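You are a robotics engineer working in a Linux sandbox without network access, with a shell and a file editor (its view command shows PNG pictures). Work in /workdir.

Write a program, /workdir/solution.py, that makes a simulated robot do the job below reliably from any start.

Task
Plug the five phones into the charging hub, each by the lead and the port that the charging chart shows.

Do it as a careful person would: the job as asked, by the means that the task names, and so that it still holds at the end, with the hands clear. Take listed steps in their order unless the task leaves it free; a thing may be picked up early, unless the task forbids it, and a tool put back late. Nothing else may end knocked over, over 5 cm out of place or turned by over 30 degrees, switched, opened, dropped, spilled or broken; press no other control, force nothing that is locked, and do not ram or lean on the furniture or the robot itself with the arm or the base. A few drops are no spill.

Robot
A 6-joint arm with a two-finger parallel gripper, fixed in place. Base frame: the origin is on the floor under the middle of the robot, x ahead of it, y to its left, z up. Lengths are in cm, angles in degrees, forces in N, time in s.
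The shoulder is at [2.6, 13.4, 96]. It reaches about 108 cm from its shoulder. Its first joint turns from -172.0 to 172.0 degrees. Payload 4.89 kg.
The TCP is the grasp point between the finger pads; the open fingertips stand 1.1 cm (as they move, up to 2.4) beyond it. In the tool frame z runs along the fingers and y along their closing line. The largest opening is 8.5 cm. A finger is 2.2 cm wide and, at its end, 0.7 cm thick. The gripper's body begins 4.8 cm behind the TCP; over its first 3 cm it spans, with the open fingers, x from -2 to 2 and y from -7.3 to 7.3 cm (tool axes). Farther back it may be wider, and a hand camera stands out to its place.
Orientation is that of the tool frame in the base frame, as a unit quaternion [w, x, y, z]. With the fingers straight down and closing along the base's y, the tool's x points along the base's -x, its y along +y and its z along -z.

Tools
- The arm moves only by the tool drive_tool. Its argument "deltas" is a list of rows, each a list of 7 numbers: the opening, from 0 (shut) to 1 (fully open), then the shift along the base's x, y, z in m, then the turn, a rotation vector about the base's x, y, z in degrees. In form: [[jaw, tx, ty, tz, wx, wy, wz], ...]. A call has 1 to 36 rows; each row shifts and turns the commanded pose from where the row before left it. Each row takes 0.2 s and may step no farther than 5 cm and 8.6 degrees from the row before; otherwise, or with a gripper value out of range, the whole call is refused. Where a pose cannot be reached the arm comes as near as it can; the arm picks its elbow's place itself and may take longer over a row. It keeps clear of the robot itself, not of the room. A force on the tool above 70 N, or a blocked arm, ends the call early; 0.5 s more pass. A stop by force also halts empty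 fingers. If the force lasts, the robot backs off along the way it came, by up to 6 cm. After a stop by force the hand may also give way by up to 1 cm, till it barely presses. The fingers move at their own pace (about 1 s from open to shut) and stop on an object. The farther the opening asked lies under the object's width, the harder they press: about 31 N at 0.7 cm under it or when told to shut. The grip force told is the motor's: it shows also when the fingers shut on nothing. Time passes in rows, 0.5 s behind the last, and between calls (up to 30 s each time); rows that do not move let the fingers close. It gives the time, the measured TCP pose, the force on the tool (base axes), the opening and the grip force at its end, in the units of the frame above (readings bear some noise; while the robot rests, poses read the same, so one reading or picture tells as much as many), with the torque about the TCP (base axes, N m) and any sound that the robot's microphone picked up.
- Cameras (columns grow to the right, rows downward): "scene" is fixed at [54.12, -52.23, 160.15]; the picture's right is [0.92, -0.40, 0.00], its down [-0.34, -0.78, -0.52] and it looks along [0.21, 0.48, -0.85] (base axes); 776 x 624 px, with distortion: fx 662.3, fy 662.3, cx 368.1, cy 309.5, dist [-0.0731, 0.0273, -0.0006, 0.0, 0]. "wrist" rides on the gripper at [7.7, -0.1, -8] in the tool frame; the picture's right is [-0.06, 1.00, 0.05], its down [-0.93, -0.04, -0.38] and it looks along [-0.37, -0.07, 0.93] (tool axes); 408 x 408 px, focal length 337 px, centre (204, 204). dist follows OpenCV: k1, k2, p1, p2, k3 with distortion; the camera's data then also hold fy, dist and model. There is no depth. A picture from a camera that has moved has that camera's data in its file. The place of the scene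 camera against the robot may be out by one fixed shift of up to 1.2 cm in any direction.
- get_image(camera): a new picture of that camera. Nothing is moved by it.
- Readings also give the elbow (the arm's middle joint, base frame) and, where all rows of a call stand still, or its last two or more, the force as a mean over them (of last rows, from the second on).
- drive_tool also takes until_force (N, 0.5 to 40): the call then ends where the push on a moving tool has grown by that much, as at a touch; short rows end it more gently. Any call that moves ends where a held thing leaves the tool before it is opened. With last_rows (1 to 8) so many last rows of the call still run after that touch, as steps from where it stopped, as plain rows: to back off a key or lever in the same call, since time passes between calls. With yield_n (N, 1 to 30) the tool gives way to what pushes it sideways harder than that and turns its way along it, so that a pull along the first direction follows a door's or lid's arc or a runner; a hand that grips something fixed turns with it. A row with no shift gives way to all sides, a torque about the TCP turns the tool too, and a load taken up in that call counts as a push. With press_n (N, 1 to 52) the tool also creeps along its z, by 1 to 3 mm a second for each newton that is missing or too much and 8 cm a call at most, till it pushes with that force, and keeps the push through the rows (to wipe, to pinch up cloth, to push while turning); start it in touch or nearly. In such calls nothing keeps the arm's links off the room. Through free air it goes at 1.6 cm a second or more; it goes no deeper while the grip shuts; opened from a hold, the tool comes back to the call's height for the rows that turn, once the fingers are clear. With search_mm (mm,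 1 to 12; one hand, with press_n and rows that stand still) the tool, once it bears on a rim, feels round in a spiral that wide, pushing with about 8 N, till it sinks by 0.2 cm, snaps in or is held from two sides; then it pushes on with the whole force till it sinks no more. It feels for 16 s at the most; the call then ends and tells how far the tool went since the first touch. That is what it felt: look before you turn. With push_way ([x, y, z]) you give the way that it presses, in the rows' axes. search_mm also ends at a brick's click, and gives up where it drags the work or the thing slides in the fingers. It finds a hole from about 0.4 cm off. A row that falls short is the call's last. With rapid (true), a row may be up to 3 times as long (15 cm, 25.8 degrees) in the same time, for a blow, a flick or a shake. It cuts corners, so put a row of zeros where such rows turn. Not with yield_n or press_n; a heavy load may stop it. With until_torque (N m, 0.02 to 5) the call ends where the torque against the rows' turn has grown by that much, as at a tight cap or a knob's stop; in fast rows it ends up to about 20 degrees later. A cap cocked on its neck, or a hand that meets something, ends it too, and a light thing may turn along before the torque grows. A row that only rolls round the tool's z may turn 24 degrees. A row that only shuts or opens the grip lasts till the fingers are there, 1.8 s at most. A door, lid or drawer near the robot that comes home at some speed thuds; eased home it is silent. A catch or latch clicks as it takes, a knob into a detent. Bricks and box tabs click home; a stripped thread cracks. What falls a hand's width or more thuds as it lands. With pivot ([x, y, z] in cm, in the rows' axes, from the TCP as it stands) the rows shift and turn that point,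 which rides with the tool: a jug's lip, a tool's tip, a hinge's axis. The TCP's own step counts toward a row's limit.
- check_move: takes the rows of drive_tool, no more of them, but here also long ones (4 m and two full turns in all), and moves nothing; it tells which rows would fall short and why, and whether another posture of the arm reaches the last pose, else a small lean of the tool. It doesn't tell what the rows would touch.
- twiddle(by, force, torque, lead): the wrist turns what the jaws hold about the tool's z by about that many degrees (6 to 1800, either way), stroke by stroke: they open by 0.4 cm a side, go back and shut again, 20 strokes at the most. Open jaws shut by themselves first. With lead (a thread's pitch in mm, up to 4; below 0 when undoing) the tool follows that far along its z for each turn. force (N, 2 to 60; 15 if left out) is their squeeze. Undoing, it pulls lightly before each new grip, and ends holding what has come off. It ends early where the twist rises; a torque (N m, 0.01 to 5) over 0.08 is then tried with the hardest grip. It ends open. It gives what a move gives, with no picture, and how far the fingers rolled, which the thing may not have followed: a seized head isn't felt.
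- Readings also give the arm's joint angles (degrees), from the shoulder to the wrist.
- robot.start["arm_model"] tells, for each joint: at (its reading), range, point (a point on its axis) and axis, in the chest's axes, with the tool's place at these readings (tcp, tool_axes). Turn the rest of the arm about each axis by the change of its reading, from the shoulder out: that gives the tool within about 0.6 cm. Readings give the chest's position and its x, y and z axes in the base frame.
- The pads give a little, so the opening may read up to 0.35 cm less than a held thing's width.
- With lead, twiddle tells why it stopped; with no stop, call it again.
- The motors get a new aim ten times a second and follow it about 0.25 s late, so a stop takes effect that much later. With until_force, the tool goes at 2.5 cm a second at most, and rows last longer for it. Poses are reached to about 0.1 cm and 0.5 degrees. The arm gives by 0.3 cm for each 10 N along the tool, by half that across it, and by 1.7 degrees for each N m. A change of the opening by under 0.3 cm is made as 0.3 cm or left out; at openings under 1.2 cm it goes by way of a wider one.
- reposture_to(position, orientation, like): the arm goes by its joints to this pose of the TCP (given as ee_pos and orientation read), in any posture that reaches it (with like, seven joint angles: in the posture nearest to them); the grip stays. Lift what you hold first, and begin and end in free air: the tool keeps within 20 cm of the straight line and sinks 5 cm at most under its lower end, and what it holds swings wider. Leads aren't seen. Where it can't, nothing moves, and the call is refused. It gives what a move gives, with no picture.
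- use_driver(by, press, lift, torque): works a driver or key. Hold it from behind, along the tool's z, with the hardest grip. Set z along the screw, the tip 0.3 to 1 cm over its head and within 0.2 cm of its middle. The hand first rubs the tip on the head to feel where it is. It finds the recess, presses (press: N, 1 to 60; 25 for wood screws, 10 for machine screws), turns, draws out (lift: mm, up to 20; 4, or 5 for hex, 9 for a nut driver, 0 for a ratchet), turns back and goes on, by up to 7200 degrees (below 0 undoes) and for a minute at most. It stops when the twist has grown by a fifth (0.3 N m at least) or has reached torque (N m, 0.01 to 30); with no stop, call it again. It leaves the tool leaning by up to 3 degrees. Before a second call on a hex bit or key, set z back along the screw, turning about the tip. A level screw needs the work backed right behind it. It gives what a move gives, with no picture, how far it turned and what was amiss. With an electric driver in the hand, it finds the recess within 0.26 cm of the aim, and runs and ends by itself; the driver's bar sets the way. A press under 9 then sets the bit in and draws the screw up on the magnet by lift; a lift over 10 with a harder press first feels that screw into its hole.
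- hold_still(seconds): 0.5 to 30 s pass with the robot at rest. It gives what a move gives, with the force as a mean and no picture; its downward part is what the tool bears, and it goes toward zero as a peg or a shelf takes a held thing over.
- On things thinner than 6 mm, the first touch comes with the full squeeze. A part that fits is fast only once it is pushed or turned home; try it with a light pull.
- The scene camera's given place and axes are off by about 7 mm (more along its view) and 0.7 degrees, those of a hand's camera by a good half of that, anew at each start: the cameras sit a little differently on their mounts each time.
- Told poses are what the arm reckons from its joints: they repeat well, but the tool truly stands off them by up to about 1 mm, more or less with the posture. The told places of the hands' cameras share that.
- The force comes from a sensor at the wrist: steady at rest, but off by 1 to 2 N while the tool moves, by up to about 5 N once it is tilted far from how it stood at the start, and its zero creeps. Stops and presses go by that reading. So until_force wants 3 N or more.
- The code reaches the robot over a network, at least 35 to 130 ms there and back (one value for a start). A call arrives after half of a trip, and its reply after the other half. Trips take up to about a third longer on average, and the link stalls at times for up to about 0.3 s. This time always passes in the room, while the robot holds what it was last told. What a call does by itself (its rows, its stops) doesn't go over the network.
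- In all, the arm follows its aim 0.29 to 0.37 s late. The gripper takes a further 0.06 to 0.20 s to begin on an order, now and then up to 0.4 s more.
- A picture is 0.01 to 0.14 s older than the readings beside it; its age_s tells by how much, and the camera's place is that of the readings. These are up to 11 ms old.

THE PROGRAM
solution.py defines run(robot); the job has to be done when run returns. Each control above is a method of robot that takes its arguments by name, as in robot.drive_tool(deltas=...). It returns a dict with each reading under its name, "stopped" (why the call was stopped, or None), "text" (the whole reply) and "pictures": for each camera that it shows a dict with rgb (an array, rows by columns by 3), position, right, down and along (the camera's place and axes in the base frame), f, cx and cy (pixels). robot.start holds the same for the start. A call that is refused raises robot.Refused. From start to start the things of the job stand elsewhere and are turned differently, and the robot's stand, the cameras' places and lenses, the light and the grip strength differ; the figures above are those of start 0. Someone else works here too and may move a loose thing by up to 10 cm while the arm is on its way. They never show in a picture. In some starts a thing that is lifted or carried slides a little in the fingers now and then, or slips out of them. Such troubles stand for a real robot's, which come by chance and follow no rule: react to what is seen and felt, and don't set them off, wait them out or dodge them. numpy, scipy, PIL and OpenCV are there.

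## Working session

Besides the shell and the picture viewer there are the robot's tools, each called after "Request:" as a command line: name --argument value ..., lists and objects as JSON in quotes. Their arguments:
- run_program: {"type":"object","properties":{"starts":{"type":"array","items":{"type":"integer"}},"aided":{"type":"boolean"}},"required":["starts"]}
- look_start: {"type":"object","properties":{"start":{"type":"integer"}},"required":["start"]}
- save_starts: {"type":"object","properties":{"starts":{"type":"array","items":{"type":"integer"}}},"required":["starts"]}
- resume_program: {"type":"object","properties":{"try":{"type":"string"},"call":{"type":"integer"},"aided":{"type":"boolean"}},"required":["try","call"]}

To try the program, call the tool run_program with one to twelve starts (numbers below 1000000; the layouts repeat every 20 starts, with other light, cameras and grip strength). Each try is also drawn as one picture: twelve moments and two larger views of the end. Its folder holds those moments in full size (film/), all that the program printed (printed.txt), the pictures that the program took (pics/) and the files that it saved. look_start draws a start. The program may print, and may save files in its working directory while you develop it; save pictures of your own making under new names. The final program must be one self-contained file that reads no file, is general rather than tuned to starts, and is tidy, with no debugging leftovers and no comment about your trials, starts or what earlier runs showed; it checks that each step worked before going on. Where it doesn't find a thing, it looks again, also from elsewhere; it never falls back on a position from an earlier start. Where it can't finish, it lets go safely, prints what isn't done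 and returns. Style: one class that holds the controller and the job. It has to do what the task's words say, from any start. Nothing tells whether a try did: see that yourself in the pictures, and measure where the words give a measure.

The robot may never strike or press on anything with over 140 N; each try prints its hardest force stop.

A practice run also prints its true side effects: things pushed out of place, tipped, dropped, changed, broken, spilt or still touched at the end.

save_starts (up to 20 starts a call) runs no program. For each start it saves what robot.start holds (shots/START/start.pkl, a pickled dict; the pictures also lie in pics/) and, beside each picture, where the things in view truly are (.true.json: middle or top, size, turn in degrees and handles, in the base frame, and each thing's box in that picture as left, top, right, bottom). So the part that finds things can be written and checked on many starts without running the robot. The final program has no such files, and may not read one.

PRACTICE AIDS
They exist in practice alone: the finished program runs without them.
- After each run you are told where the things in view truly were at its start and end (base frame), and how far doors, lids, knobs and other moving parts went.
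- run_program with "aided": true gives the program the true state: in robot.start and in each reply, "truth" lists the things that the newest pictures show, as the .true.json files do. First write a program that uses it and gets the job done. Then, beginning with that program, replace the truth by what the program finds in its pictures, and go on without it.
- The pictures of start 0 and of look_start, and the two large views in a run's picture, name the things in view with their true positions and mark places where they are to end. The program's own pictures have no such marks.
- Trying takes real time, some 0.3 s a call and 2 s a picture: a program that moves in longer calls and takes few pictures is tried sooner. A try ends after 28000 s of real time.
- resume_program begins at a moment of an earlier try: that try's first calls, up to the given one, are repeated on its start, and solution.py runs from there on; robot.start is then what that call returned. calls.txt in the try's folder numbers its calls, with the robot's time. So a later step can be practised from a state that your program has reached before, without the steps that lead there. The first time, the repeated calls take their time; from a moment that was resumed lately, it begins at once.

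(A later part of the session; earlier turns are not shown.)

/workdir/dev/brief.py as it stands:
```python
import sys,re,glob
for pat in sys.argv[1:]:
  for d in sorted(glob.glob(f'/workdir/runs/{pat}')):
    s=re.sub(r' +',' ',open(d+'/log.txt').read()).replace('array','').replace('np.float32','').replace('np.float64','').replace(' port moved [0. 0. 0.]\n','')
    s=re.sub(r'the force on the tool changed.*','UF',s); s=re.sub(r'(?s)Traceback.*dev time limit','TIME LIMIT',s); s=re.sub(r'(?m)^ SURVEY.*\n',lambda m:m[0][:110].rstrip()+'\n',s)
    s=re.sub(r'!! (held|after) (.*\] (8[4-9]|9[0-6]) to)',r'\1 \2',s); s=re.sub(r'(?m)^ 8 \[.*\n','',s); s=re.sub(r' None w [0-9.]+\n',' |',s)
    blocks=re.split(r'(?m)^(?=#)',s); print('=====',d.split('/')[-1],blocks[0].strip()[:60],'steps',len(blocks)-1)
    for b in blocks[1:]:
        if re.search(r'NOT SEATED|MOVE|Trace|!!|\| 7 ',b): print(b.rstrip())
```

Request:
run_program --starts '[5012,4002,4003,4004,4007,4008,4014,4017,4018,215,4000,4019]' --aided true

```text
start 5012: the program ran to its end; ended at 1024 s after 830 calls; force stops 0; side effects: none; picture: runs/026_start5012/film.png
truly, at the start (base frame, cm): red lead middle [62.2, 11.8, 73.3]; wide red plug middle [74.7, 9.2, 73.3], turned -153.0 degrees; small red plug middle [72.0, 7.5, 73.3], turned -89.0 degrees; green lead middle [61.4, 19.8, 73.2]; wide green plug middle [75.3, 26.7, 73.3], turned -77.0 degrees; small green plug middle [71.7, 18.5, 73.3], turned -75.0 degrees; grey lead middle [74.1, -16.4, 73.1]; wide grey plug middle [85.6, -20.4, 73.3], turned -149.0 degrees; small grey plug middle [84.4, -24.1, 73.3], turned -105.0 degrees; black lead middle [73.8, -5.4, 73.1]; wide black plug middle [84.6, -7.3, 73.3], turned -145.0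 degrees; small black plug middle [85.9, -12.2, 73.3], turned -110.0 degrees; orange lead middle [65.8, 34.2, 73.1]; wide orange plug middle [76.5, 36.5, 73.3], turned -102.0 degrees; small orange plug middle [79.8, 34.1, 73.3], turned -73.0 degrees
truly, at the end (base frame, cm): red lead middle [73.9, 6.4, 74.3]; wide red plug middle [83.3, 19.6, 77.1], turned -83.0 degrees; small red plug middle [86.4, -1.8, 77.0], turned -83.0 degrees; green lead middle [71.5, 24.5, 74.5]; wide green plug middle [83.7, 16.2, 77.1], turned 96.0 degrees; small green plug middle [82.0, 35.3, 77.1], turned 97.0 degrees; grey lead middle [76.9, -4.1, 74.8]; wide grey plug middle [84.1, 12.7, 77.1], turned -82.0 degrees; small grey plug middle [88.4, -18.4, 77.1], turned -84.0 degrees; black lead middle [74.7, 14.2, 74.4]; wide black plug middle [84.5, 9.2, 77.1], turned -83.0 degrees; small black plug middle [83.0, 27.0, 77.0], turned -84.0 degrees; orange lead middle [74.2, -3.0, 74.7]; wide orange plug middle [84.9, 5.7, 77.1], turned -83.0 degrees; small orange plug middle [87.4, -10.0, 77.1], turned -83.0 degrees; yellow phone middle [91.5, 28.0, 77.1], turned -83.0 degrees
seated 10 steps 11

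start 4002: the program ran to its end; ended at 1028 s after 855 calls; force stops 0; side effects: none; picture: runs/026_start4002/film.png
truly, at the start (base frame, cm): red lead middle [64.9, -14.5, 73.4]; wide red plug middle [77.8, -11.6, 73.6], turned -92.0 degrees; small red plug middle [77.5, -18.2, 73.6], turned -92.0 degrees; green lead middle [58.2, -12.3, 73.5]; wide green plug middle [65.5, -0.7, 73.6], turned -68.0 degrees; small green plug middle [65.8, -5.2, 73.6], turned -6.0 degrees; grey lead middle [61.5, -32.4, 73.4]; wide grey plug middle [74.9, -26.2, 73.6], turned -86.0 degrees; small grey plug middle [73.2, -37.1, 73.6], turned -78.0 degrees; black lead middle [55.8, -23.0, 73.4]; wide black plug middle [67.4, -16.7, 73.6], turned -82.0 degrees; small black plug middle [67.7, -20.8, 73.6], turned -52.0 degrees; orange lead middle [66.9, 14.8, 73.4]; wide orange plug middle [80.7, 8.9, 73.6], turned -115.0 degrees; small orange plug middle [70.9, 3.3, 73.6], turned -144.0 degrees
truly, at the end (base frame, cm): red lead middle [70.7, -14.3, 74.5]; wide red plug middle [81.9, -4.2, 77.3], turned -88.0 degrees; small red plug middle [82.1, -25.1, 77.6], turned -90.0 degrees; green lead middle [72.8, -1.1, 74.9]; wide green plug middle [82.0, -7.7, 77.3], turned -89.0 degrees; small green plug middle [81.6, 11.9, 77.6], turned -89.0 degrees; grey lead middle [72.9, -27.1, 74.9]; wide grey plug middle [82.1, -11.2, 77.3], turned -88.0 degrees; small grey plug middle [82.3, -43.3, 77.6], turned -90.0 degrees; black lead middle [72.5, -8.0, 75.0]; wide black plug middle [82.1, -14.7, 77.4], turned -89.0 degrees; small black plug middle [81.7, 2.8, 77.7], turned -89.0 degrees; orange lead middle [70.2, -25.6, 75.0]; wide orange plug middle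 [82.2, -18.2, 77.4], turned -89.0 degrees; small orange plug middle [82.2, -34.2, 77.7], turned -90.0 degrees; purple phone middle [91.4, -25.0, 77.7], turned -89.0 degrees
seated 10 steps 11

start 4003: the program ran to its end; ended at 1307 s after 1011 calls; force stops 0; side effects: none; picture: runs/026_start4003/film.png
truly, at the start (base frame, cm): red lead middle [47.6, 1.3, 72.5]; wide red plug middle [60.3, 6.0, 72.8], turned -101.0 degrees; small red plug middle [59.7, -0.5, 72.7], turned -80.0 degrees; green lead middle [52.1, 19.8, 72.7]; wide green plug middle [66.7, 18.4, 72.8], turned -124.0 degrees; small green plug middle [60.6, 11.6, 72.7], turned -108.0 degrees; grey lead middle [56.5, -17.6, 72.7]; wide grey plug middle [69.4, -20.4, 72.8], turned -111.0 degrees; small grey plug middle [66.5, -25.9, 72.7], turned -117.0 degrees; black lead middle [57.8, -14.4, 72.7]; wide black plug middle [69.0, -7.0, 72.8], turned -69.0 degrees; small black plug middle [70.7, -13.4, 72.7], turned -72.0 degrees; orange lead middle [52.8, 24.0, 72.6]; wide orange plug middle [62.3, 32.2, 72.8], turned -24.0 degrees; small orange plug middle [63.0, 25.4, 72.7], turned -113.0 degrees; purple phone middle [80.5, -7.6, 76.8], turned -85.0 degrees
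truly, at the end (base frame, cm): red lead middle [59.1, 1.7, 73.9]; wide red plug middle [69.8, 12.6, 76.5], turned -84.0 degrees; small red plug middle [71.3, -8.3, 76.8], turned -88.0 degrees; green lead middle [57.5, 17.8, 75.2]; wide green plug middle [69.9, 9.2, 76.5], turned -90.0 degrees; small green plug middle [68.4, 28.6, 76.8], turned 95.0 degrees; grey lead middle [57.5, -11.1, 74.0]; wide grey plug middle [70.3, 5.6, 76.5], turned 95.0 degrees; small grey plug middle [48.5, -32.4, 72.7], turned -14.0 degrees; black lead middle [60.9, 6.2, 74.6]; wide black plug middle [70.6, 2.1, 76.5], turned -85.0 degrees; small black plug middle [69.1, 19.5, 76.8], turned -86.0 degrees; orange lead middle [59.8, -7.5, 74.3]; wide orange plug middle [70.9, -1.4, 76.5], turned -84.0 degrees; small orange plug middle [72.0, -17.3, 76.8], turned -86.0 degrees; purple phone middle [80.6, -7.6, 76.8], turned -85.0 degrees
seated 9 steps 15

start 4004: the program ran to its end; ended at 1048 s after 867 calls; force stops 0; side effects: none; picture: runs/026_start4004/film.png
truly, at the start (base frame, cm): red lead middle [71.8, 12.8, 73.4]; wide red plug middle [80.7, 12.8, 73.7], turned -128.0 degrees; small red plug middle [86.3, 11.3, 73.6], turned -85.0 degrees; green lead middle [70.1, 29.5, 73.6]; wide green plug middle [82.8, 28.3, 73.7], turned -109.0 degrees; small green plug middle [80.5, 22.1, 73.6], turned -109.0 degrees; grey lead middle [73.1, -30.0, 73.4]; wide grey plug middle [77.6, -23.8, 73.7], turned -92.0 degrees; small grey plug middle [83.5, -19.9, 73.6], turned -25.0 degrees; black lead middle [70.3, -8.9, 73.4]; wide black plug middle [83.5, -2.0, 73.7], turned -38.0 degrees; small black plug middle [80.4, -15.1, 73.6], turned -86.0 degrees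; orange lead middle [61.3, 25.8, 73.4]; wide orange plug middle [73.3, 31.4, 73.7], turned -79.0 degrees; small orange plug middle [74.3, 24.9, 73.6], turned -79.0 degrees
truly, at the end (base frame, cm): red lead middle [77.7, 6.5, 74.6]; wide red plug middle [87.6, 18.6, 77.4], turned -84.0 degrees; small red plug middle [90.2, -2.5, 77.6], turned -84.0 degrees; green lead middle [75.5, 25.5, 76.0]; wide green plug middle [88.0, 15.1, 77.4], turned -85.0 degrees; small green plug middle [86.1, 34.4, 77.6], turned 97.0 degrees; grey lead middle [81.0, -4.9, 75.0]; wide grey plug middle [88.4, 11.6, 77.4], turned -83.0 degrees; small grey plug middle [92.1, -19.9, 77.6], turned -84.0 degrees; black lead middle [77.3, 18.4, 75.4]; wide black plug middle [88.8, 8.2, 77.4], turned -83.0 degrees; small black plug middle [87.0, 25.7, 77.7], turned -84.0 degrees; orange lead middle [78.1, -4.0, 75.0]; wide orange plug middle [89.1, 4.6, 77.4], turned -83.0 degrees; small orange plug middle [91.1, -11.2, 77.6], turned -84.0 degrees; purple phone middle [99.1, -1.6, 77.6], turned -84.0 degrees
seated 10 steps 11

start 4007: the program ran to its end; ended at 1048 s after 847 calls; force stops 0; side effects: none; picture: runs/026_start4007/film.png
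truly, at the start (base frame, cm): red lead middle [60.9, -2.8, 73.1]; wide red plug middle [75.6, -0.4, 73.3], turned -92.0 degrees; small red plug middle [70.5, -3.1, 73.3], turned -63.0 degrees; green lead middle [55.3, 10.8, 73.3]; wide green plug middle [69.8, 12.9, 73.3], turned -85.0 degrees; small green plug middle [64.5, 2.4, 73.3], turned -115.0 degrees; grey lead middle [62.4, -30.2, 73.1]; wide grey plug middle [74.9, -25.2, 73.3], turned -84.0 degrees; small grey plug middle [75.1, -32.5, 73.3], turned -76.0 degrees; black lead middle [54.5, -19.2, 73.2]; wide black plug middle [66.0, -16.1, 73.3], turned -43.0 degrees; small black plug middle [64.6, -13.0, 73.3], turned -34.0 degrees; orange lead middle [61.8, 19.1, 73.4]; wide orange plug middle [68.0, 22.7, 73.3], turned -134.0 degrees; small orange plug middle [73.9, 26.0, 73.4], turned -90.0 degrees; charger middle [46.0, -48.3, 73.7], turned 108.0 degrees
truly, at the end (base frame, cm): red lead middle [66.7, -4.7, 74.4]; wide red plug middle [79.1, 5.1, 77.1], turned -96.0 degrees; small red plug middle [77.1, -16.2, 77.1], turned -96.0 degrees; green lead middle [70.1, 12.8, 74.7]; wide green plug middle [78.7, 1.6, 77.1], turned 84.0 degrees; small green plug middle [81.2, 20.8, 77.1], turned 84.0 degrees; grey lead middle [67.3, -16.5, 74.8]; wide grey plug middle [78.3, -1.9, 77.1], turned -96.0 degrees; small grey plug middle [75.2, -33.3, 77.1], turned -97.0 degrees; black lead middle [68.8, 6.3, 76.8]; wide black plug middle [77.9, -5.4, 77.1], turned -97.0 degrees; small black plug middle [80.2, 12.2, 77.2], turned 84.0 degrees; orange lead middle [65.0, -17.5, 74.7]; wide orange plug middle [77.5, -8.8, 77.1], turned -96.0 degrees; small orange plug middle [76.0, -24.7, 77.2], turned -96.0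 degrees; yellow phone middle [89.0, 11.2, 77.2], turned -96.0 degrees
seated 10 steps 13

start 4008: the program ran to its end; ended at 1079 s after 816 calls; force stops 0; side effects: none; picture: runs/026_start4008/film.png
truly, at the start (base frame, cm): red lead middle [53.6, -8.4, 73.8]; wide red plug middle [67.0, -6.0, 73.9], turned -56.0 degrees; small red plug middle [64.8, -10.3, 73.8], turned -82.0 degrees; green lead middle [52.1, -3.0, 73.7]; wide green plug middle [58.8, 5.8, 73.9], turned -34.0 degrees; small green plug middle [66.1, -1.0, 73.8], turned -106.0 degrees; grey lead middle [49.1, -35.0, 73.7]; wide grey plug middle [64.0, -35.9, 73.9], turned -124.0 degrees; small grey plug middle [57.1, -40.1, 73.8], turned -66.0 degrees; black lead middle [51.8, -21.7, 73.7]; wide black plug middle [61.6, -20.0, 73.9], turned -116.0 degrees; small black plug middle [66.1, -21.2, 73.8], turned -80.0 degrees; orange lead middle [50.2, 18.0, 73.7]; wide orange plug middle [62.3, 17.7, 73.9], turned -48.0 degrees; small orange plug middle [60.7, 12.5, 73.8], turned -109.0 degrees; charger middle [49.6, -54.1, 74.3], turned -68.0 degrees
truly, at the end (base frame, cm): red lead middle [61.7, -8.0, 75.2]; wide red plug middle [73.4, 1.2, 77.6], turned -91.0 degrees; small red plug middle [72.8, -19.8, 77.9], turned -93.0 degrees; green lead middle [62.0, 8.9, 76.4]; wide green plug middle [73.3, -2.2, 77.6], turned -92.0 degrees; small green plug middle [73.9, 17.2, 77.9], turned 89.0 degrees; grey lead middle [63.2, -21.4, 75.9]; wide grey plug middle [73.2, -5.7, 77.7], turned -91.0 degrees; small grey plug middle [72.3, -37.6, 77.8], turned -92.0 degrees; black lead middle [64.5, -1.3, 75.0]; wide black plug middle [73.1, -9.2, 77.6], turned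 -91.0 degrees; small black plug middle [73.6, 8.3, 77.9], turned -92.0 degrees; orange lead middle [60.9, -19.4, 75.0]; wide orange plug middle [73.0, -12.8, 77.6], turned -91.0 degrees; small orange plug middle [72.5, -28.7, 77.9], turned -92.0 degrees; yellow phone middle [82.8, 8.0, 77.9], turned -92.0 degrees
seated 10 steps 11

start 4014: the program ran to its end; ended at 1256 s after 990 calls; force stops 0; side effects: none; picture: runs/026_start4014/film.png
truly, at the start (base frame, cm): red lead middle [54.1, -6.6, 72.9]; wide red plug middle [66.7, -10.5, 73.0], turned -140.0 degrees; small red plug middle [60.2, -19.1, 73.0], turned -110.0 degrees; green lead middle [61.7, 1.5, 72.8]; wide green plug middle [75.7, -0.3, 73.0], turned -126.0 degrees; small green plug middle [70.0, 0.4, 73.0], turned -48.0 degrees; grey lead middle [45.3, -28.5, 72.7]; wide grey plug middle [55.8, -23.7, 73.0], turned -129.0 degrees; small grey plug middle [58.8, -35.0, 73.0], turned -99.0 degrees; black lead middle [60.5, -34.2, 72.8]; wide black plug middle [71.6, -27.0, 73.0], turned -71.0 degrees; small black plug middle [73.6, -33.2, 73.0], turned -71.0 degrees; orange lead middle [50.2, 2.6, 72.9]; wide orange plug middle [62.4, 11.0, 73.0], turned -50.0 degrees; small orange plug middle [61.9, 1.9, 73.0], turned -76.0 degrees; charger middle [55.0, -64.3, 73.3], turned -104.0 degrees
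truly, at the end (base frame, cm): red lead middle [64.8, -13.9, 74.4]; wide red plug middle [76.9, -5.0, 76.8], turned -92.0 degrees; small red plug middle [75.7, -25.7, 77.1], turned -93.0 degrees; green lead middle [65.5, 2.1, 74.4]; wide green plug middle [76.7, -8.4, 76.7], turned 87.0 degrees; small green plug middle [77.3, 11.1, 77.1], turned 90.0 degrees; grey lead middle [66.4, -27.7, 74.6]; wide grey plug middle [76.6, -11.9, 76.8], turned -92.0 degrees; small grey plug middle [74.8, -44.1, 77.1], turned -93.0 degrees; black lead middle [65.7, -6.3, 74.5]; wide black plug middle [76.4, -15.5, 76.7], turned -92.0 degrees; small black plug middle [76.9, 2.0, 77.1], turned -93.0 degrees; orange lead middle [63.7, -26.7, 74.4]; wide orange plug middle [76.2, -18.9, 76.9], turned -93.0 degrees; small orange plug middle [75.1, -34.9, 77.1], turned -93.0 degrees; yellow phone middle [86.3, 1.5, 77.1], turned -93.0 degrees
seated 10 steps 14

start 4017: the program ran to its end; ended at 1047 s after 892 calls; force stops 0; side effects: none; picture: runs/026_start4017/film.png
truly, at the start (base frame, cm): red lead middle [66.9, -1.0, 73.9]; wide red plug middle [78.0, 1.9, 74.2], turned -121.0 degrees; small red plug middle [79.9, -4.3, 74.1], turned -69.0 degrees; green lead middle [72.5, 6.5, 74.1]; wide green plug middle [78.2, 15.4, 74.2], turned -74.0 degrees; small green plug middle [86.9, 12.1, 74.1], turned -66.0 degrees; grey lead middle [60.6, -21.9, 73.9]; wide grey plug middle [66.4, -10.4, 74.2], turned -2.0 degrees; small grey plug middle [70.2, -16.6, 74.3], turned -86.0 degrees; black lead middle [72.2, -15.5, 74.0]; wide black plug middle [82.1, -6.7, 74.2], turned -63.0 degrees; small black plug middle [85.0, -12.6, 74.1], turned -63.0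 degrees; orange lead middle [70.3, 32.3, 73.9]; wide orange plug middle [80.7, 25.3, 74.2], turned -148.0 degrees; charger middle [68.7, -42.9, 74.6], turned -127.0 degrees
truly, at the end (base frame, cm): red lead middle [77.8, 3.1, 75.5]; wide red plug middle [89.0, 14.2, 77.9], turned -87.0 degrees; small red plug middle [89.6, -6.6, 78.3], turned -89.0 degrees; green lead middle [77.9, 19.6, 75.6]; wide green plug middle [89.1, 10.7, 77.9], turned -88.0 degrees; small green plug middle [88.0, 30.3, 78.3], turned -89.0 degrees; grey lead middle [81.1, -9.7, 75.4]; wide grey plug middle [89.3, 7.2, 77.9], turned -87.0 degrees; small grey plug middle [90.3, -24.9, 78.4], turned -89.0 degrees; black lead middle [78.5, 11.6, 75.4]; wide black plug middle [89.4, 3.7, 77.9], turned -87.0 degrees; small black plug middle [88.4, 21.1, 78.3], turned -88.0 degrees; orange lead middle [73.7, -6.7, 74.6]; wide orange plug middle [89.6, 0.2, 77.8], turned -88.0 degrees; small orange plug middle [81.1, -16.2, 74.7], turned -87.0 degrees; white phone middle [90.1, -15.8, 77.5], turned -87.0 degrees
seated 10 steps 12

start 4018: the program ran to its end; ended at 1241 s after 989 calls; force stops 0; side effects: none; picture: runs/026_start4018/film.png
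truly, at the start (base frame, cm): red lead middle [68.7, -15.0, 73.0]; wide red plug middle [80.5, -8.8, 73.2], turned -80.0 degrees; small red plug middle [81.5, -15.8, 73.2], turned -74.0 degrees; green lead middle [67.4, 10.7, 73.0]; wide green plug middle [77.9, 7.4, 73.2], turned -90.0 degrees; small green plug middle [78.7, 4.7, 73.1], turned -105.0 degrees; grey lead middle [70.0, -34.7, 73.0]; wide grey plug middle [83.8, -34.2, 73.2], turned -75.0 degrees; small grey plug middle [79.8, -42.3, 73.1], turned -104.0 degrees; black lead middle [67.7, -19.7, 73.0]; wide black plug middle [81.1, -20.3, 73.2], turned -104.0 degrees; small black plug middle [78.7, -26.5, 73.1], turned -109.0 degrees; orange lead middle [60.4, 15.1, 73.0]; wide orange plug middle [74.4, 19.1, 73.2], turned -107.0 degrees; small orange plug middle [70.3, 4.6, 73.1], turned -95.0 degrees
truly, at the end (base frame, cm): red lead middle [76.6, -11.1, 75.5]; wide red plug middle [86.1, 1.3, 77.0], turned 90.0 degrees; small red plug middle [86.6, -20.2, 77.0], turned -90.0 degrees; green lead middle [74.9, 8.1, 74.2]; wide green plug middle [86.1, -2.2, 76.9], turned 89.0 degrees; small green plug middle [86.6, 17.1, 77.0], turned 90.0 degrees; grey lead middle [77.0, -20.5, 74.6]; wide grey plug middle [86.1, -5.7, 77.0], turned -90.0 degrees; small grey plug middle [86.6, -37.2, 77.0], turned -91.0 degrees; black lead middle [77.4, -4.2, 74.7]; wide black plug middle [86.1, -9.2, 76.9], turned -90.0 degrees; small black plug middle [86.6, 8.5, 77.0], turned -90.0 degrees; orange lead middle [74.5, -20.2, 74.5]; wide orange plug middle [86.1, -12.7, 77.0], turned -90.0 degrees; small orange plug middle [86.6, -28.7, 77.1], turned -90.0 degrees; yellow phone middle [95.3, 8.6, 77.0],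 turned -90.0 degrees
seated 10 steps 14

start 215: the program ran to its end; ended at 1178 s after 890 calls; force stops 0; side effects: none; picture: runs/026_start215/film.png
truly, at the start (base frame, cm): red lead middle [55.4, 3.9, 72.8]; wide red plug middle [67.3, 9.9, 73.0], turned -69.0 degrees; small red plug middle [68.5, 1.7, 73.0], turned -83.0 degrees; green lead middle [52.0, 13.0, 72.8]; wide green plug middle [60.1, 21.1, 73.0], turned -73.0 degrees; small green plug middle [65.6, 17.2, 73.0], turned -51.0 degrees; grey lead middle [58.7, -24.3, 72.9]; wide grey plug middle [68.5, -23.7, 73.1], turned -60.0 degrees; small grey plug middle [71.3, -28.0, 73.0], turned -87.0 degrees; black lead middle [48.2, -6.7, 72.9]; wide black plug middle [55.9, 3.8, 73.1], turned -41.0 degrees; small black plug middle [60.7, -3.6, 73.0], turned -98.0 degrees; orange lead middle [53.7, 40.6, 72.8]; wide orange plug middle [67.0, 34.2, 73.0], turned -102.0 degrees; small orange plug middle [60.0, 34.2, 73.0], turned -78.0 degrees
truly, at the end (base frame, cm): red lead middle [58.7, 4.9, 74.1]; wide red plug middle [69.1, 16.5, 76.8], turned -84.0 degrees; small red plug middle [71.1, -4.6, 76.9], turned -85.0 degrees; green lead middle [57.2, 22.5, 75.8]; wide green plug middle [69.4, 13.0, 76.8], turned -85.0 degrees; small green plug middle [67.8, 32.3, 76.9], turned 95.0 degrees; grey lead middle [62.0, -6.3, 74.9]; wide grey plug middle [69.7, 9.6, 76.8], turned -86.0 degrees; small grey plug middle [72.7, -22.1, 76.9], turned -85.0 degrees; black lead middle [58.9, 16.1, 74.8]; wide black plug middle [70.0, 6.1, 76.8], turned -85.0 degrees; small black plug middle [68.6, 23.6, 77.1], turned -85.0 degrees; orange lead middle [59.2, -6.1, 74.3]; wide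 orange plug middle [70.3, 2.5, 76.8], turned -84.0 degrees; small orange plug middle [71.9, -13.4, 76.9], turned -85.0 degrees; yellow phone middle [77.6, 24.4, 77.0], turned -85.0 degrees
seated 10 steps 13

start 4000: the program ran to its end; ended at 1055 s after 906 calls; force stops 0; side effects: none; picture: runs/026_start4000/film.png
truly, at the start (base frame, cm): red lead middle [71.3, -3.7, 72.8]; wide red plug middle [86.7, -1.5, 73.0], turned -112.0 degrees; small red plug middle [80.0, -8.6, 73.0], turned -75.0 degrees; green lead middle [74.2, 9.9, 73.0]; wide green plug middle [83.9, 13.0, 73.0], turned -100.0 degrees; small green plug middle [87.7, 12.3, 73.0], turned -60.0 degrees; grey lead middle [63.8, -34.5, 72.8]; wide grey plug middle [73.3, -29.1, 73.0], turned -95.0 degrees; small grey plug middle [78.3, -34.3, 73.0], turned -90.0 degrees; black lead middle [66.2, -17.5, 72.8]; wide black plug middle [79.9, -16.4, 73.0], turned -119.0 degrees; small black plug middle [75.6, -27.3, 73.0], turned -94.0 degrees; orange lead middle [64.8, 10.4, 72.8]; wide orange plug middle [79.1, 17.2, 73.0], turned -80.0 degrees; small orange plug middle [73.5, 11.5, 73.0], turned -70.0 degrees
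truly, at the end (base frame, cm): red lead middle [77.2, -9.1, 74.0]; wide red plug middle [88.5, 2.2, 76.8], turned -90.0 degrees; small red plug middle [88.4, -19.0, 76.9], turned -91.0 degrees; green lead middle [78.9, 9.9, 75.8]; wide green plug middle [88.5, -1.3, 76.8], turned -91.0 degrees; small green plug middle [88.9, 18.1, 77.0], turned 89.0 degrees; grey lead middle [78.9, -20.4, 74.6]; wide grey plug middle [88.5, -4.8, 76.8], turned -90.0 degrees; small grey plug middle [88.2, -36.6, 77.0], turned -91.0 degrees; black lead middle [81.3, 2.3, 74.5]; wide black plug middle [88.4, -8.3, 76.8], turned -90.0 degrees; small black plug middle [88.8, 9.3, 77.0], turned -91.0 degrees; orange lead middle [76.4, -20.0, 74.4]; wide orange plug middle [88.4, -11.8, 76.8], turned -91.0 degrees; small orange plug middle [88.3, -27.8, 77.0], turned -91.0 degrees; yellow phone middle [97.8, 9.2, 77.0], turned -91.0 degrees
seated 10 steps 13

start 4019: the program ran to its end; ended at 924 s after 778 calls; force stops 0; side effects: none; picture: runs/026_start4019/film.png
truly, at the start (base frame, cm): red lead middle [57.2, 5.7, 73.5]; wide red plug middle [68.1, 15.7, 73.7], turned -72.0 degrees; small red plug middle [70.3, 2.4, 73.7], turned -71.0 degrees; green lead middle [53.8, 23.4, 73.5]; wide green plug middle [66.9, 21.6, 73.7], turned -125.0 degrees; small green plug middle [63.5, 18.5, 73.7], turned -73.0 degrees; grey lead middle [60.8, -15.8, 73.5]; wide grey plug middle [72.5, -11.5, 73.7], turned -97.0 degrees; small grey plug middle [73.7, -18.5, 73.7], turned -62.0 degrees; black lead middle [62.0, -4.4, 73.5]; wide black plug middle [76.6, 1.3, 73.7], turned -69.0 degrees; small black plug middle [71.9, -9.9, 73.7], turned -91.0 degrees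; orange lead middle [50.9, 39.0, 73.5]; wide orange plug middle [63.5, 41.4, 73.7], turned -72.0 degrees; small orange plug middle [60.9, 30.6, 73.7], turned -153.0 degrees; purple phone middle [87.0, -1.5, 77.6], turned -86.0 degrees
truly, at the end (base frame, cm): red lead middle [65.9, 7.4, 75.1]; wide red plug middle [76.4, 19.2, 77.5], turned -86.0 degrees; small red plug middle [78.2, -2.1, 77.6], turned -86.0 degrees; green lead middle [65.3, 25.1, 75.0]; wide green plug middle [76.7, 15.7, 77.5], turned -86.0 degrees; grey lead middle [68.7, -3.9, 75.3]; wide grey plug middle [76.9, 12.2, 77.5], turned -86.0 degrees; small grey plug middle [79.4, -19.3, 77.6], turned -86.0 degrees; black lead middle [65.8, 18.0, 75.1]; wide black plug middle [77.1, 8.7, 77.5], turned -86.0 degrees; small black plug middle [76.2, 26.4, 77.6], turned -87.0 degrees; orange lead middle [66.0, -3.2, 75.3]; wide orange plug middle [77.4, 5.2, 77.5], turned -86.0 degrees; small orange plug middle [78.7, -10.7, 77.6], turned -86.0 degrees; yellow phone middle [85.1, 26.9, 77.6], turned -86.0 degrees; purple phone middle [87.0, -1.5, 77.6], turned -86.0 degrees
seated 10 steps 10
```

```bash
cd /workdir && python3 dev/brief.py '026_start4003' '026_start4017' | cut -c1-250
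```

```text
===== 026_start4003 t 73.0 origin [71.57 5.69 76.49] yaw 4.57 sides [7, -14, 3,  steps 13
#1 t=86 call=88 red 
 11 wide red plug side 1.2 depth 11.2 yaw -8 
 fit z 0.47 [-10. -7. 3.] sup 0.80 sw -0.02 (([-0.04, -0.03, -0.04]), 1, 90) | shift -0.24 skew 0 pitch 0 open 2.50 cost 0.0 
 take wide red plug True w 1.67 F 33.6 tips 0.10 dtable 0.01
 !!SEAT roll 0 tilt -4 raised 0.00 [ 4.55 3.66 -0.34]
 draw 68 [0.4 0.4 0.3 0.3 0.5 0.3 0.3 0.1 0.2 0.3 0.2 0.2] False
 held -85.0 [ 0.26 -0.01 -2. ] 94 to home [-1.56 -0.15 0.02]
 7 [-0.68 0.06 -0.03] [-0.5, 0.0, -0.4] | 22 [-0.06 0.07 0.04] [-4.5, 0.6, 2.8] snap w 1.67
 after -85.0 [ 0.34 -0.04 -2.1 ] 93 to home [ 0.06 0.02 -0.08]
 SURVEY? 2 wide grey plug None ([69.4, -20.4, 72.8], 90, [72.3, 73.2])
 SURVEY? 2 small grey plug None ([66.5, -25.9, 72.7], 90, [72.3, 73.1])
 laid cost 0.9 bend 90 side -35 depth 16 off [ 4.1 -0.9 0.5] yaw 1 87 h 1.0
#3 t=265 call=215 black PARK
 31 small black plug side -19.0 depth 2.5 yaw 15 
 fit z 0.39 [18. 1. 1.] sup 0.89 sw -0.02 (([0.06, 0.06, 0.02]), 0, 90) | shift -0.20 skew 0 pitch 10 open 2.05 cost 0.5 
 take small black plug True w 1.33 F 34.1 tips 0.24 dtable -0.00
 draw 68 [0.3 0.1 0.1 0.3 0.3 0.3 0.1 0.2 0. 0.4 0.3 0.4] False
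 MOVE False 264 [53.38, 33.04, 75.28] [0.3, 0.2, 0.5] None row 10: UF
 NOT SEATED
 SURVEY? 4 wide grey plug None ([58.9, -14.8, 72.8], 90, [72.3, 73.2])
 SURVEY? 4 small grey plug None ([63.4, -13.4, 72.7], 90, [72.3, 73.1])
 moved wide grey plug 11.9 90
 moved small grey plug 12.9 90
 laid cost 0.2 bend 90 side -11 depth 26 off [0.1 1.1 0.8] yaw -5 90 h 1.5
#8 t=744 call=542 black 
 81 wide black plug side -11.3 depth 27.7 yaw -90 
 fit z 0.44 [-92. 0. 3.] sup 0.64 sw 0.03 (([-0.04, -0.02, -0.32]), 0, 90) | shift -0.20 skew 0 pitch 0 open 2.50 cost 0.0 
 take wide black plug True w 1.9 F 33.7 tips 0.34 dtable 0.00
 !!SEAT roll 22 tilt 0 raised -0.00 None
 MOVE False 575 [49.31, -7.33, 86.86] [-4.1, -0.3, 1.0] None 
 MOVE False 576 [49.31, -7.33, 86.86] [-4.2, -0.4, 0.8] None 
 MOVE False 577 [49.31, -7.33, 86.86] [-4.0, -0.5, 1.0] None 
 MOVE False 578 [49.28, -7.32, 86.95] [-3.8, -0.7, 0.7] None 
 MOVE False 579 [49.28, -7.32, 86.96] [-4.0, -0.7, 0.8] None 
 MOVE False 580 [49.28, -7.32, 86.96] [-3.9, -0.5, 1.0] None 
 MOVE False 581 [49.28, -7.32, 86.95] [-3.8, -0.4, 0.9] None 
 MOVE False 582 [49.28, -7.32, 86.95] [-3.8, -0.6, 1.0] None 
 MOVE False 583 [49.28, -7.32, 86.95] [-3.7, -0.5, 0.8] None 
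 MOVE False 584 [49.28, -7.32, 86.95] [-3.9, -0.5, 0.8] None 
 MOVE False 585 [49.28, -7.32, 86.95] [-3.7, -0.5, 0.8] None 
 MOVE False 586 [49.28, -7.32, 86.95] [-3.9, -0.8, 0.9] None 
 MOVE False 587 [49.28, -7.32, 86.95] [-3.8, -0.4, 0.9] None 
 draw 50 [] False
 NOT SEATED
 SURVEY? 9 wide grey plug None ([58.6, -14.9, 72.8], 90, [72.3, 73.2])
 SURVEY? 9 small grey plug None ([62.9, -13.3, 72.7], 90, [72.3, 73.1])
 laid cost 0.1 bend -110 side 31 depth 22 off [1.4 6.9 0.7] yaw 2 77 h 1.7
#9 t=831 call=616 black 
 91 wide black plug side -12.1 depth 13.9 yaw -8 
 fit z 0.63 [-9. -7. 11.] sup 0.80 sw -0.04 (([-0.1 , 0.04, -0.03]), 1, 87) | shift -0.23 skew 0 pitch 0 open 2.50 cost 4.6 SHALLOW SWEEP
 92 small black plug side 27.3 depth 15.7 yaw 82 
 fit z 0.54 [ 77. -14. 2.] sup 0.62 sw 0.01 (([-0.05, 0.1 , -0.12]), 0, 77) | shift -0.36 skew 0 pitch 0 open 2.05 cost 0.0 
 take small black plug True w 1.33 F 34.0 tips 0.13 dtable -0.02
 !!SEAT roll 0 tilt -14 raised 0.06 [ 4.61 13.55 0.16]
 draw 68 [0.2 0.1 0.1 0.4 0.1 0.5 0.1 0.3 0.5 0.3 0.4 0.2] False
 held -85.0 [ 0.33 -0.02 -1.85] 91 to home [-1.61 -0.2 0.21]
 7 [-0.32 -0. 0. ] [-1.0, -0.5, 0.0] | 13 [ 0.05 0.01 -0.03] [-1.9, 0.0, -0.4] snap w 1.33
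 after -85.0 [ 0.3 -0.02 -1.8 ] 91 to home [-0.09 -0.02 0.01]
 SURVEY? 10 wide grey plug (([58.2 , -7.04, 72.87]), (0.69)) ([58.3, -8.0, 73.5], 86, [72.8, 74.2])
 SURVEY? 10 small grey plug None ([59.0, -5.6, 73.0], 79, [72.2, 73.8])
 moved wide grey plug 6.9 86
 moved small grey plug 8.6 79
 laid cost 0.6 bend 80 side -23 depth 27 off [ 0.3 -0.8 0.5] yaw -2 90 h 0.9
#11 t=1030 call=760 grey 
 111 small grey plug side -10.6 depth 13.6 yaw -105 
 fit z 0.51 [-102. -11. -6.] sup 0.84 sw 0.00 (([-0.13, -0.13, -0.17]), -179, 79) | shift -0.13 skew 0 pitch 0 open 2.05 cost 2.0 SWEEP
 MOVE False 786 [58.85, -5.71, 75.67] [0.7, -1.1, 1.5] None row 3: UF
 take small grey plug False w 2.11 F 0.2 tips 0.95 dtable 0.00
 NOT SEATED
#16 t=1242 call=938 grey 
 161 small grey plug side -53.8 depth 8.9 yaw 150 !!UNSEEN 
 NOT SEATED
 SURVEY? 17 small grey plug None ([48.5, -32.4, 72.7], 90, [72.3, 73.1])
 SURVEY? 18 small grey plug None ([48.5, -32.4, 72.7], 90, [72.3, 73.1])
 SURVEY? 19 small grey plug None ([48.5, -32.4, 72.7], 90, [72.3, 73.1])
 SURVEY? 20 small grey plug None ([48.5, -32.4, 72.7], 90, [72.3, 73.1])
===== 026_start4017 t 68.8 origin [90.5 7.35 77.91] yaw 2.56 sides [7, -14, 3, 2 steps 11
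#3 t=252 call=229 orange PARK
 31 wide orange plug side 18.6 depth 8.9 yaw -60 
 fit z 0.43 [-58. -2. -6.] sup 0.90 sw -0.03 (([-0.01, 0.13, -0.08]), 0, 90) | shift -0.20 skew 0 pitch 0 open 2.50 cost 0.0 
 take wide orange plug True w 1.7 F 29.7 tips 0.11 dtable -0.02
 draw 68 [0.3 0.8 0.3 0.5 0.7 0.3 0.5 0.9 0.6 0.4 0.5 0.3] False
 NOT SEATED
 laid cost 0.5 bend 90 side 2 depth 27 off [ 1.3 -0. 0.4] yaw -19 90 h 0.8
#9 t=797 call=662 grey 
 91 small grey plug side -28.7 depth 25.4 yaw -120 
 fit z 0.46 [-120. -5. -8.] sup 0.94 sw 0.06 (([ 0.01, 0.01, -0.16]), 1, 85) | shift -0.20 skew 0 pitch 0 open 2.05 cost 0.0 
 take small grey plug True w 1.33 F 29.8 tips 0.11 dtable 0.02
 held -88.0 [ 0.14 -0.06 -1.98] 85 to home [-1.65 -0.15 0.14]
 7 [-0.82 0.01 0. ] [-0.1, -0.2, 0.6] | 7 [-0.43 0.01 0.03] [-0.9, 0.5, -0.7] | 13 [-0.03 -0.03 -0.01] [-1.6, 0.0, -0.9] snap w 1.33
 after -88.0 [ 0.13 -0.09 -1.88] 85 to home [-0.15 -0.12 0.24]
#11 t=974 call=802 orange 
 111 wide orange plug side 10.0 depth 24.1 yaw 98 
 fit z 0.59 [101. -10. 1.] sup 0.92 sw -0.01 (([-0.01, 0.07, -0. ]), -1, 84) | shift -0.33 skew 0 pitch 0 open 2.50 cost 0.0 
 take wide orange plug True w 1.66 F 29.7 tips 0.11 dtable -0.03
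 !!SEAT roll 0 tilt -10 raised 0.02 [ 2.61 10.42 0.25]
 held -87.0 [ 0.33 -0.11 -1.82] 94 to home [-1.65 -0.13 -0.01]
 7 [-0.57 -0.03 -0.1 ] [1.0, -0.9, -0.4] | 22 [ 0.01 -0.02 -0.05] [-1.5, 0.2, -1.9] snap w 1.66
 after -87.0 [ 0.36 -0.07 -1.9 ] 93 to home [ 0.05 -0.1 -0.11]
 CHECK h0 -0.05/-0.08 p0 0.01/0.11 h1 -0.06/-0.03 p1 0.02/0.08 h2 0.00/-0.07 p2 -0.01/0.24 h3 -0.04/-0.01 p3 0.04/0.08 h4 -0.03/-0.05 p4 None/9.03
```

```bash
cd /workdir && sed -n '/^#10 /,$p' runs/026_start4017/log.txt | cut -c1-220; echo; sed -n '/^#12 /,/^#16/p' runs/026_start4003/log.txt | cut -c1-220; ls runs/026_start4017 runs/026_start4017/film; cat dev/sv.py; cat dev/mv.py
```

```text
#10 t=869 call=727 orange 
  101 small orange plug side 3.5 depth 26.4 yaw -105  
  fit z 0.38 [-106.   -4.    8.] sup 0.91 sw 0.03 (array([-0.03, -0.07, -0.02]), 0, 90) | shift -0.20 skew 0 pitch 0 open 2.05 cost 0.0 
  take small orange plug True w 1.33 F 29.9 tips 0.08 dtable 0.01
  draw 68 [0.2 0.7 0.1 0.3 0.4 0.7 0.7 0.5 0.5 0.6 0.3 0.2] False
    held -87.0 [ 0.01 -0.04 -2.07] 92 to home [-1.61  0.16  0.23]
      7 [-0.42 -0.02 -0.02] [0.0, -0.4, -2.2] None w 1.33
      13 [ 0.02 -0.04 -0.  ] [-1.0, -0.1, -0.1] snap w 1.33
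    after -88.0 [ 0.05 -0.08 -2.17] 92 to home [-0.12 -0.11 -0.07]
  laid cost 0.1 bend -90 side 13 depth 26 off [3.  1.5 0.6] yaw 9 84 h 1.4
#11 t=974 call=802 orange 
  111 wide orange plug side 10.0 depth 24.1 yaw 98  
  fit z 0.59 [101. -10.   1.] sup 0.92 sw -0.01 (array([-0.01,  0.07, -0.  ]), -1, 84) | shift -0.33 skew 0 pitch 0 open 2.50 cost 0.0 
  take wide orange plug True w 1.66 F 29.7 tips 0.11 dtable -0.03
  !!SEAT roll 0 tilt -10 raised 0.02 [ 2.61 10.42  0.25]
    held -87.0 [ 0.33 -0.11 -1.82] 94 to home [-1.65 -0.13 -0.01]
      7 [-0.57 -0.03 -0.1 ] [1.0, -0.9, -0.4] None w 1.7
      22 [ 0.01 -0.02 -0.05] [-1.5, 0.2, -1.9] snap w 1.66
    after -87.0 [ 0.36 -0.07 -1.9 ] 93 to home [ 0.05 -0.1  -0.11]
  CHECK h0 -0.05/-0.08 p0 0.01/0.11 h1 -0.06/-0.03 p1 0.02/0.08 h2 0.00/-0.07 p2 -0.01/0.24 h3 -0.04/-0.01 p3 0.04/0.08 h4 -0.03/-0.05 p4 None/9.03

#12 t=1079 call=805 grey 
  121 wide grey plug side -12.6 depth 15.3 yaw -82  
  fit z 0.43 [-84.  -1.  -2.] sup 0.82 sw -0.05 (array([-0.03, -0.05, -0.05]), 180, 90) | shift -0.20 skew 0 pitch 0 open 2.15 cost 3.8 
  122 small grey plug side -11.2 depth 12.8 yaw -98  
  fit z 0.49 [-97.  -7.  -6.] sup 0.89 sw 0.02 (array([-0.15, -0.16, -0.09]), -179, 82) | shift -0.24 skew 0 pitch 0 open 1.70 cost 5.5 SWEEP
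  take wide grey plug True w 1.67 F 33.5 tips 0.29 dtable 0.00
  draw 68 [0.2 0.2 0.2 0.2 0.2 0.3 0.4 0.1 0.4 0.3 0.5 0.1] False
    held 95.0 [ 0.13 -0.03 -2.17] 90 to home [-1.9  -0.04  0.21]
      7 [-0.57  0.01  0.03] [0.9, -0.5, -1.1] None w 1.67
      22 [0.08 0.03 0.03] [-0.4, -0.2, 1.6] snap w 1.67
    after 95.0 [ 0.13 -0.01 -2.26] 90 to home [0.   0.01 0.01]
  SURVEY? 13 small grey plug None ([48.5, -32.4, 72.7], 90, [72.3, 73.1])
  laid cost 0.1 bend 90 side -36 depth 26 off [-0.2  0.5  0.4] yaw 161 90 h 0.8
  SURVEY? 14 small grey plug None ([48.5, -32.4, 72.7], 90, [72.3, 73.1])
  SURVEY? 15 small grey plug None ([48.5, -32.4, 72.7], 90, [72.3, 73.1])
  SURVEY? 16 small grey plug (array([ 66.97, -48.63,  72.87]), np.float64(0.55)) ([48.5, -32.4, 72.7], 90, [72.3, 73.1])
#16 t=1242 call=938 grey 
runs/026_start4017:
calls.txt
data.pkl
film
film.png
log.txt
pics
printed.txt
solution.py

runs/026_start4017/film:
00_0s.png
01_37s.png
02_78s.png
03_118s.png
04_167s.png
05_236s.png
06_368s.png
07_509s.png
08_667s.png
09_780s.png
10_914s.png
11_1047s.png
from lib import *
# top view mosaics of surveys: run:step ...
def top(D,step,size=7):
    vs=V(D,f'survey{step}'); a,l=heading(D.yaw),heading(D.yaw+90)
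    pts=lattice(np.r_[D.origin[:2],D.table+.5],-l,np.arange(-44,48,1/size),-a,np.arange(-3,34,1/size)); best=np.zeros(pts.shape[:2]); im=np.zeros(pts.shape,np.float32)
    for v in vs:
        w=in_sight(v,pts)/np.linalg.norm(pts-v.position,axis=2); m=w>best; im[m]=sample(v,pts)[m]; best=np.maximum(best,w)
    return bgr(im)
if __name__=='__main__':
    ims=[]
    for a in sys.argv[1:]:
        r,st=a.split(':'); D=load(r)
        ims+=[label(top(D,int(s)),f'{r} {s}') for s in st.split(',')]
    mont(ims,2)
from lib import *
D=load(sys.argv[1])
for r in sys.argv[2:]:
  a,b=map(int,r.split('-'))
  for n,k,d,x in D.moves:
    if a<=n<=b: print(n,*[f'{p}={q}' for p,q in k.items() if p!='push_way'],d,x['ee_pos'],x['ft_force'],x['grip_width'],x['heard'] or '',(x['stopped'] or '')[:50])
```

View /workdir/runs/026_start4017/film.png

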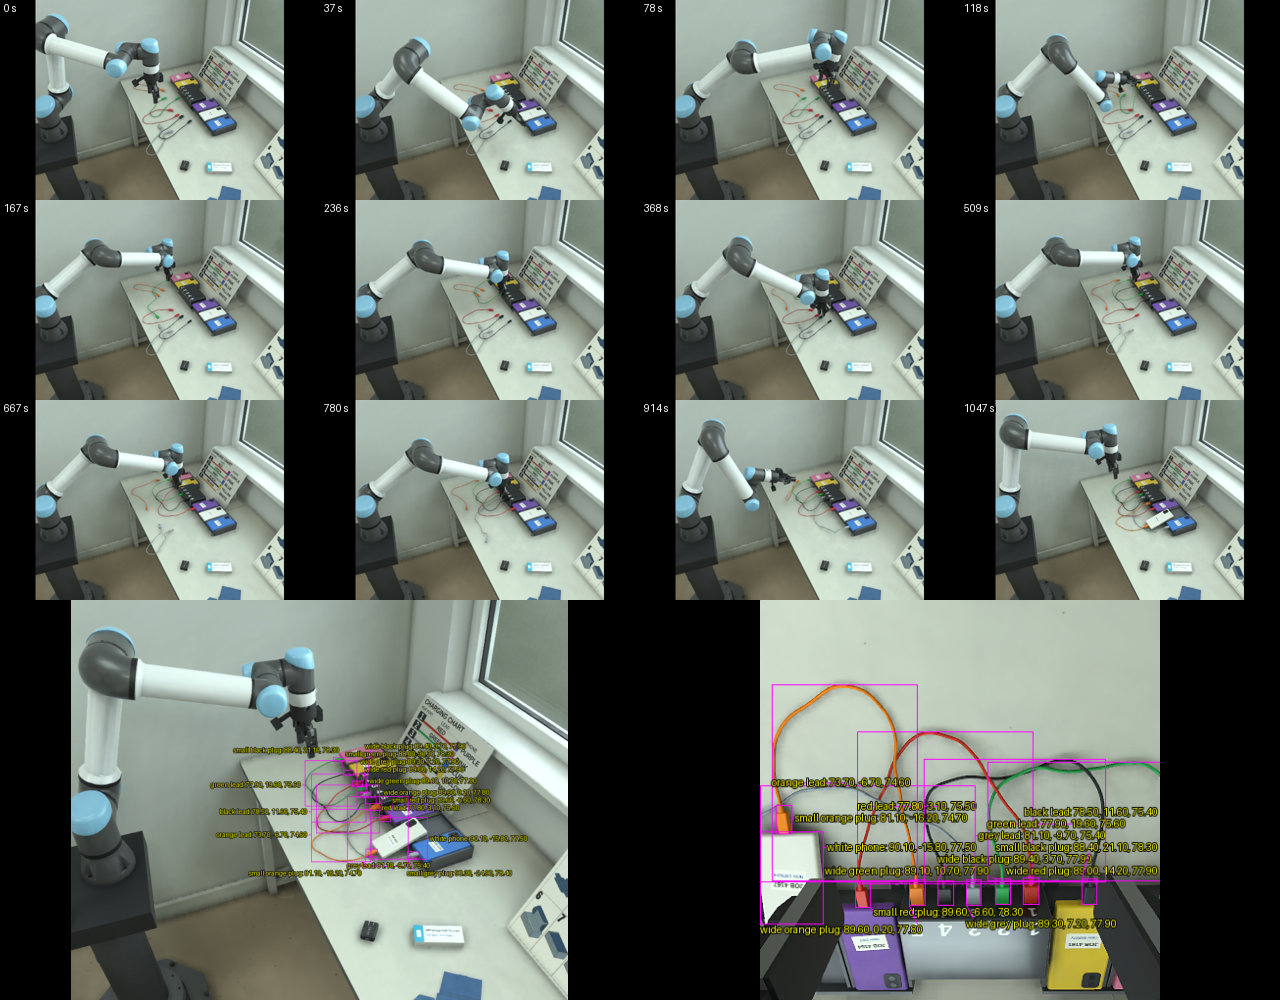

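```bash
cd /workdir/dev && python3 sv.py 026_start4017:10,11 026_start4003:12,13 && python3 mv.py 026_start4017 770-860 | cut -c1-150
```

```text
771 [-4.66  9.18 -0.4 ] [64.2, 19.35, 132.92] [0.5, -0.6, -0.9] 1.33  
772 [ 20.09 -34.8  -44.  ] [84.33, -15.56, 88.86] [-0.2, 0.3, -0.8] 1.33  
773 [ 4.2  -0.08 -5.1 ] [88.5, -15.57, 83.8] [-0.1, -0.3, -0.1] 1.33  
774 until_force=8 [ 0.    0.   -3.24] [88.49, -15.56, 80.57] [-0.4, -0.1, 0.0] 1.33  
776 [0.3  0.01 0.  ] [88.79, -15.57, 80.55] [-0.1, 0.1, 0.3] 1.33  
777 [ 0.05 -0.14 -0.14] [88.86, -15.67, 80.37] [0.1, 0.2, 0.0] 1.33  
778 [-0.01 -0.06  0.  ] [88.83, -15.79, 80.36] [-0.1, 0.2, -0.1] 1.33  
779 [0.02 0.04 0.01] [88.83, -15.79, 80.35] [-0.2, -0.1, 0.1] 1.33  
780 until_force=7 [1.4  0.06 0.  ] [89.53, -15.73, 80.35] [0.0, -0.4, -2.2] 1.33  stopped in row 11: the force on the tool changed b
781 until_force=13 [1.35 0.08 0.02] [89.97, -15.73, 80.37] [-1.0, -0.1, -0.1] 1.33 snap stopped in row 6: the force on the tool changed by
783 [0. 0. 0.] [89.97, -15.73, 80.42] [-1.1, 0.3, 0.2] 1.92  
784 [ 0.   -0.01  2.  ] [89.97, -15.69, 82.4] [-0.3, -0.9, -1.1] 1.92  
785 [0.   0.   2.74] [89.96, -15.71, 85.18] [0.2, -0.9, 0.5] 1.92  
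788 [-11.11 -10.4   17.63] [78.89, -26.12, 102.78] [0.8, -0.2, -1.1] 8.51  
791 [ 2.33 15.69 -0.35] [81.22, -10.39, 102.42] [-0.1, -0.8, -1.1] 8.51  
794 [-0.7  15.56  0.  ] [80.54, 5.16, 102.43] [-0.4, -0.5, -0.1] 8.51  
797 [-0.7  15.56  0.  ] [79.82, 20.75, 102.42] [0.2, -0.3, 0.0] 8.51  
801 [-3.72 15.42  0.35] [76.1, 36.2, 102.77] [0.5, -0.8, -0.1] 8.51  
804 [ -5.31 -19.06 -15.85] [70.79, 17.04, 86.94] [0.1, 0.3, 0.2] 8.51  
807 [-1.07 -7.56  0.44] [69.8, 9.49, 87.35] [0.2, 0.4, 0.0] 8.51  
810 [-6.01  3.73  0.24] [63.78, 13.21, 87.65] [0.2, -0.1, 0.6] 8.51  
813 [3.97 9.69 0.05] [67.69, 22.96, 87.63] [-0.2, -1.3, -0.8] 8.51  
817 [-1.7  -6.95 -2.51] [66.1, 15.93, 85.18] [-0.3, 0.3, 0.4] 2.55  
818 [ 0.  0. -3.] [66.08, 15.95, 82.15] [0.8, 0.1, 0.9] 2.55  
819 until_force=8 [ 0.    0.   -4.34] [66.11, 15.97, 77.82] [-0.4, -0.3, 0.7] 2.55  
820 [0. 0. 0.] [66.1, 15.97, 77.83] [-0.4, 0.1, 0.8] 2.55  
821 [-0.11 -0.01 -0.05] [65.97, 15.88, 77.76] [-0.1, 0.1, 0.2] 2.55  
822 [-0.01  0.06  0.01] [65.94, 15.98, 77.75] [0.0, -0.4, -0.4] 2.55  
823 until_force=5 [ 0.    0.   -1.23] [65.93, 15.97, 76.49] [0.0, 0.8, 0.0] 2.55  
824 until_force=3.5 [ 0.    0.   -0.83] [65.94, 15.96, 76.08] [-0.4, -0.1, 0.4] 2.55  stopped in row 9: the force on the tool changed by
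825 [ 0.02 -0.01  0.09] [65.96, 15.98, 76.18] [0.0, -0.5, 0.4] 2.55  
826 [0. 0. 0.] [65.96, 15.98, 76.19] [-0.2, -0.7, 0.4] 1.66  
827 [0. 0. 0.] [65.96, 15.98, 76.19] [-0.1, -0.5, 0.4] 1.66  
829 [0.   0.   7.41] [65.94, 16.0, 83.58] [-0.3, -0.1, -0.4] 1.66  
830 [ 21.31 -15.76   0.  ] [87.26, 0.11, 83.5] [-0.4, -0.2, -0.3] 1.7  
831 until_force=8 [ 0.    0.   -3.92] [87.24, 0.17, 79.63] [-0.9, -0.1, 0.0] 1.7  
833 [0.3  0.01 0.  ] [87.57, 0.18, 79.67] [-0.5, -0.3, 0.3] 1.7  
834 until_force=7 [1.65 0.07 0.  ] [88.35, 0.21, 79.56] [1.0, -0.9, -0.4] 1.7  stopped in row 11: the force on the tool changed b
835 until_force=22 [1.8  0.11 0.1 ] [88.93, 0.24, 79.61] [-1.5, 0.2, -1.9] 1.66 snap stopped in row 9: the force on the tool changed by
837 [0. 0. 0.] [89.0, 0.22, 79.73] [-1.3, -0.3, -0.1] 2.29  
838 [ 0. -0.  2.] [89.01, 0.22, 81.7] [-0.3, -0.4, -0.6] 2.29  
839 [0.   0.   3.47] [88.98, 0.19, 85.14] [-0.9, 0.2, -0.5] 2.29  
844 [ -0.05 -27.99   5.02] [88.9, -27.83, 90.23] [0.3, 0.2, -0.9] 8.51  
849 [ 1.41  6.99 -0.07] [90.28, -20.83, 90.19] [-1.1, -1.0, 0.3] 8.51  
854 [-0.31  6.91  0.  ] [90.0, -13.88, 90.08] [0.0, -0.2, -0.3] 8.51  
859 [-0.31  6.91  0.  ] [89.71, -6.99, 90.12] [0.4, -0.8, -0.7] 8.51  
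```

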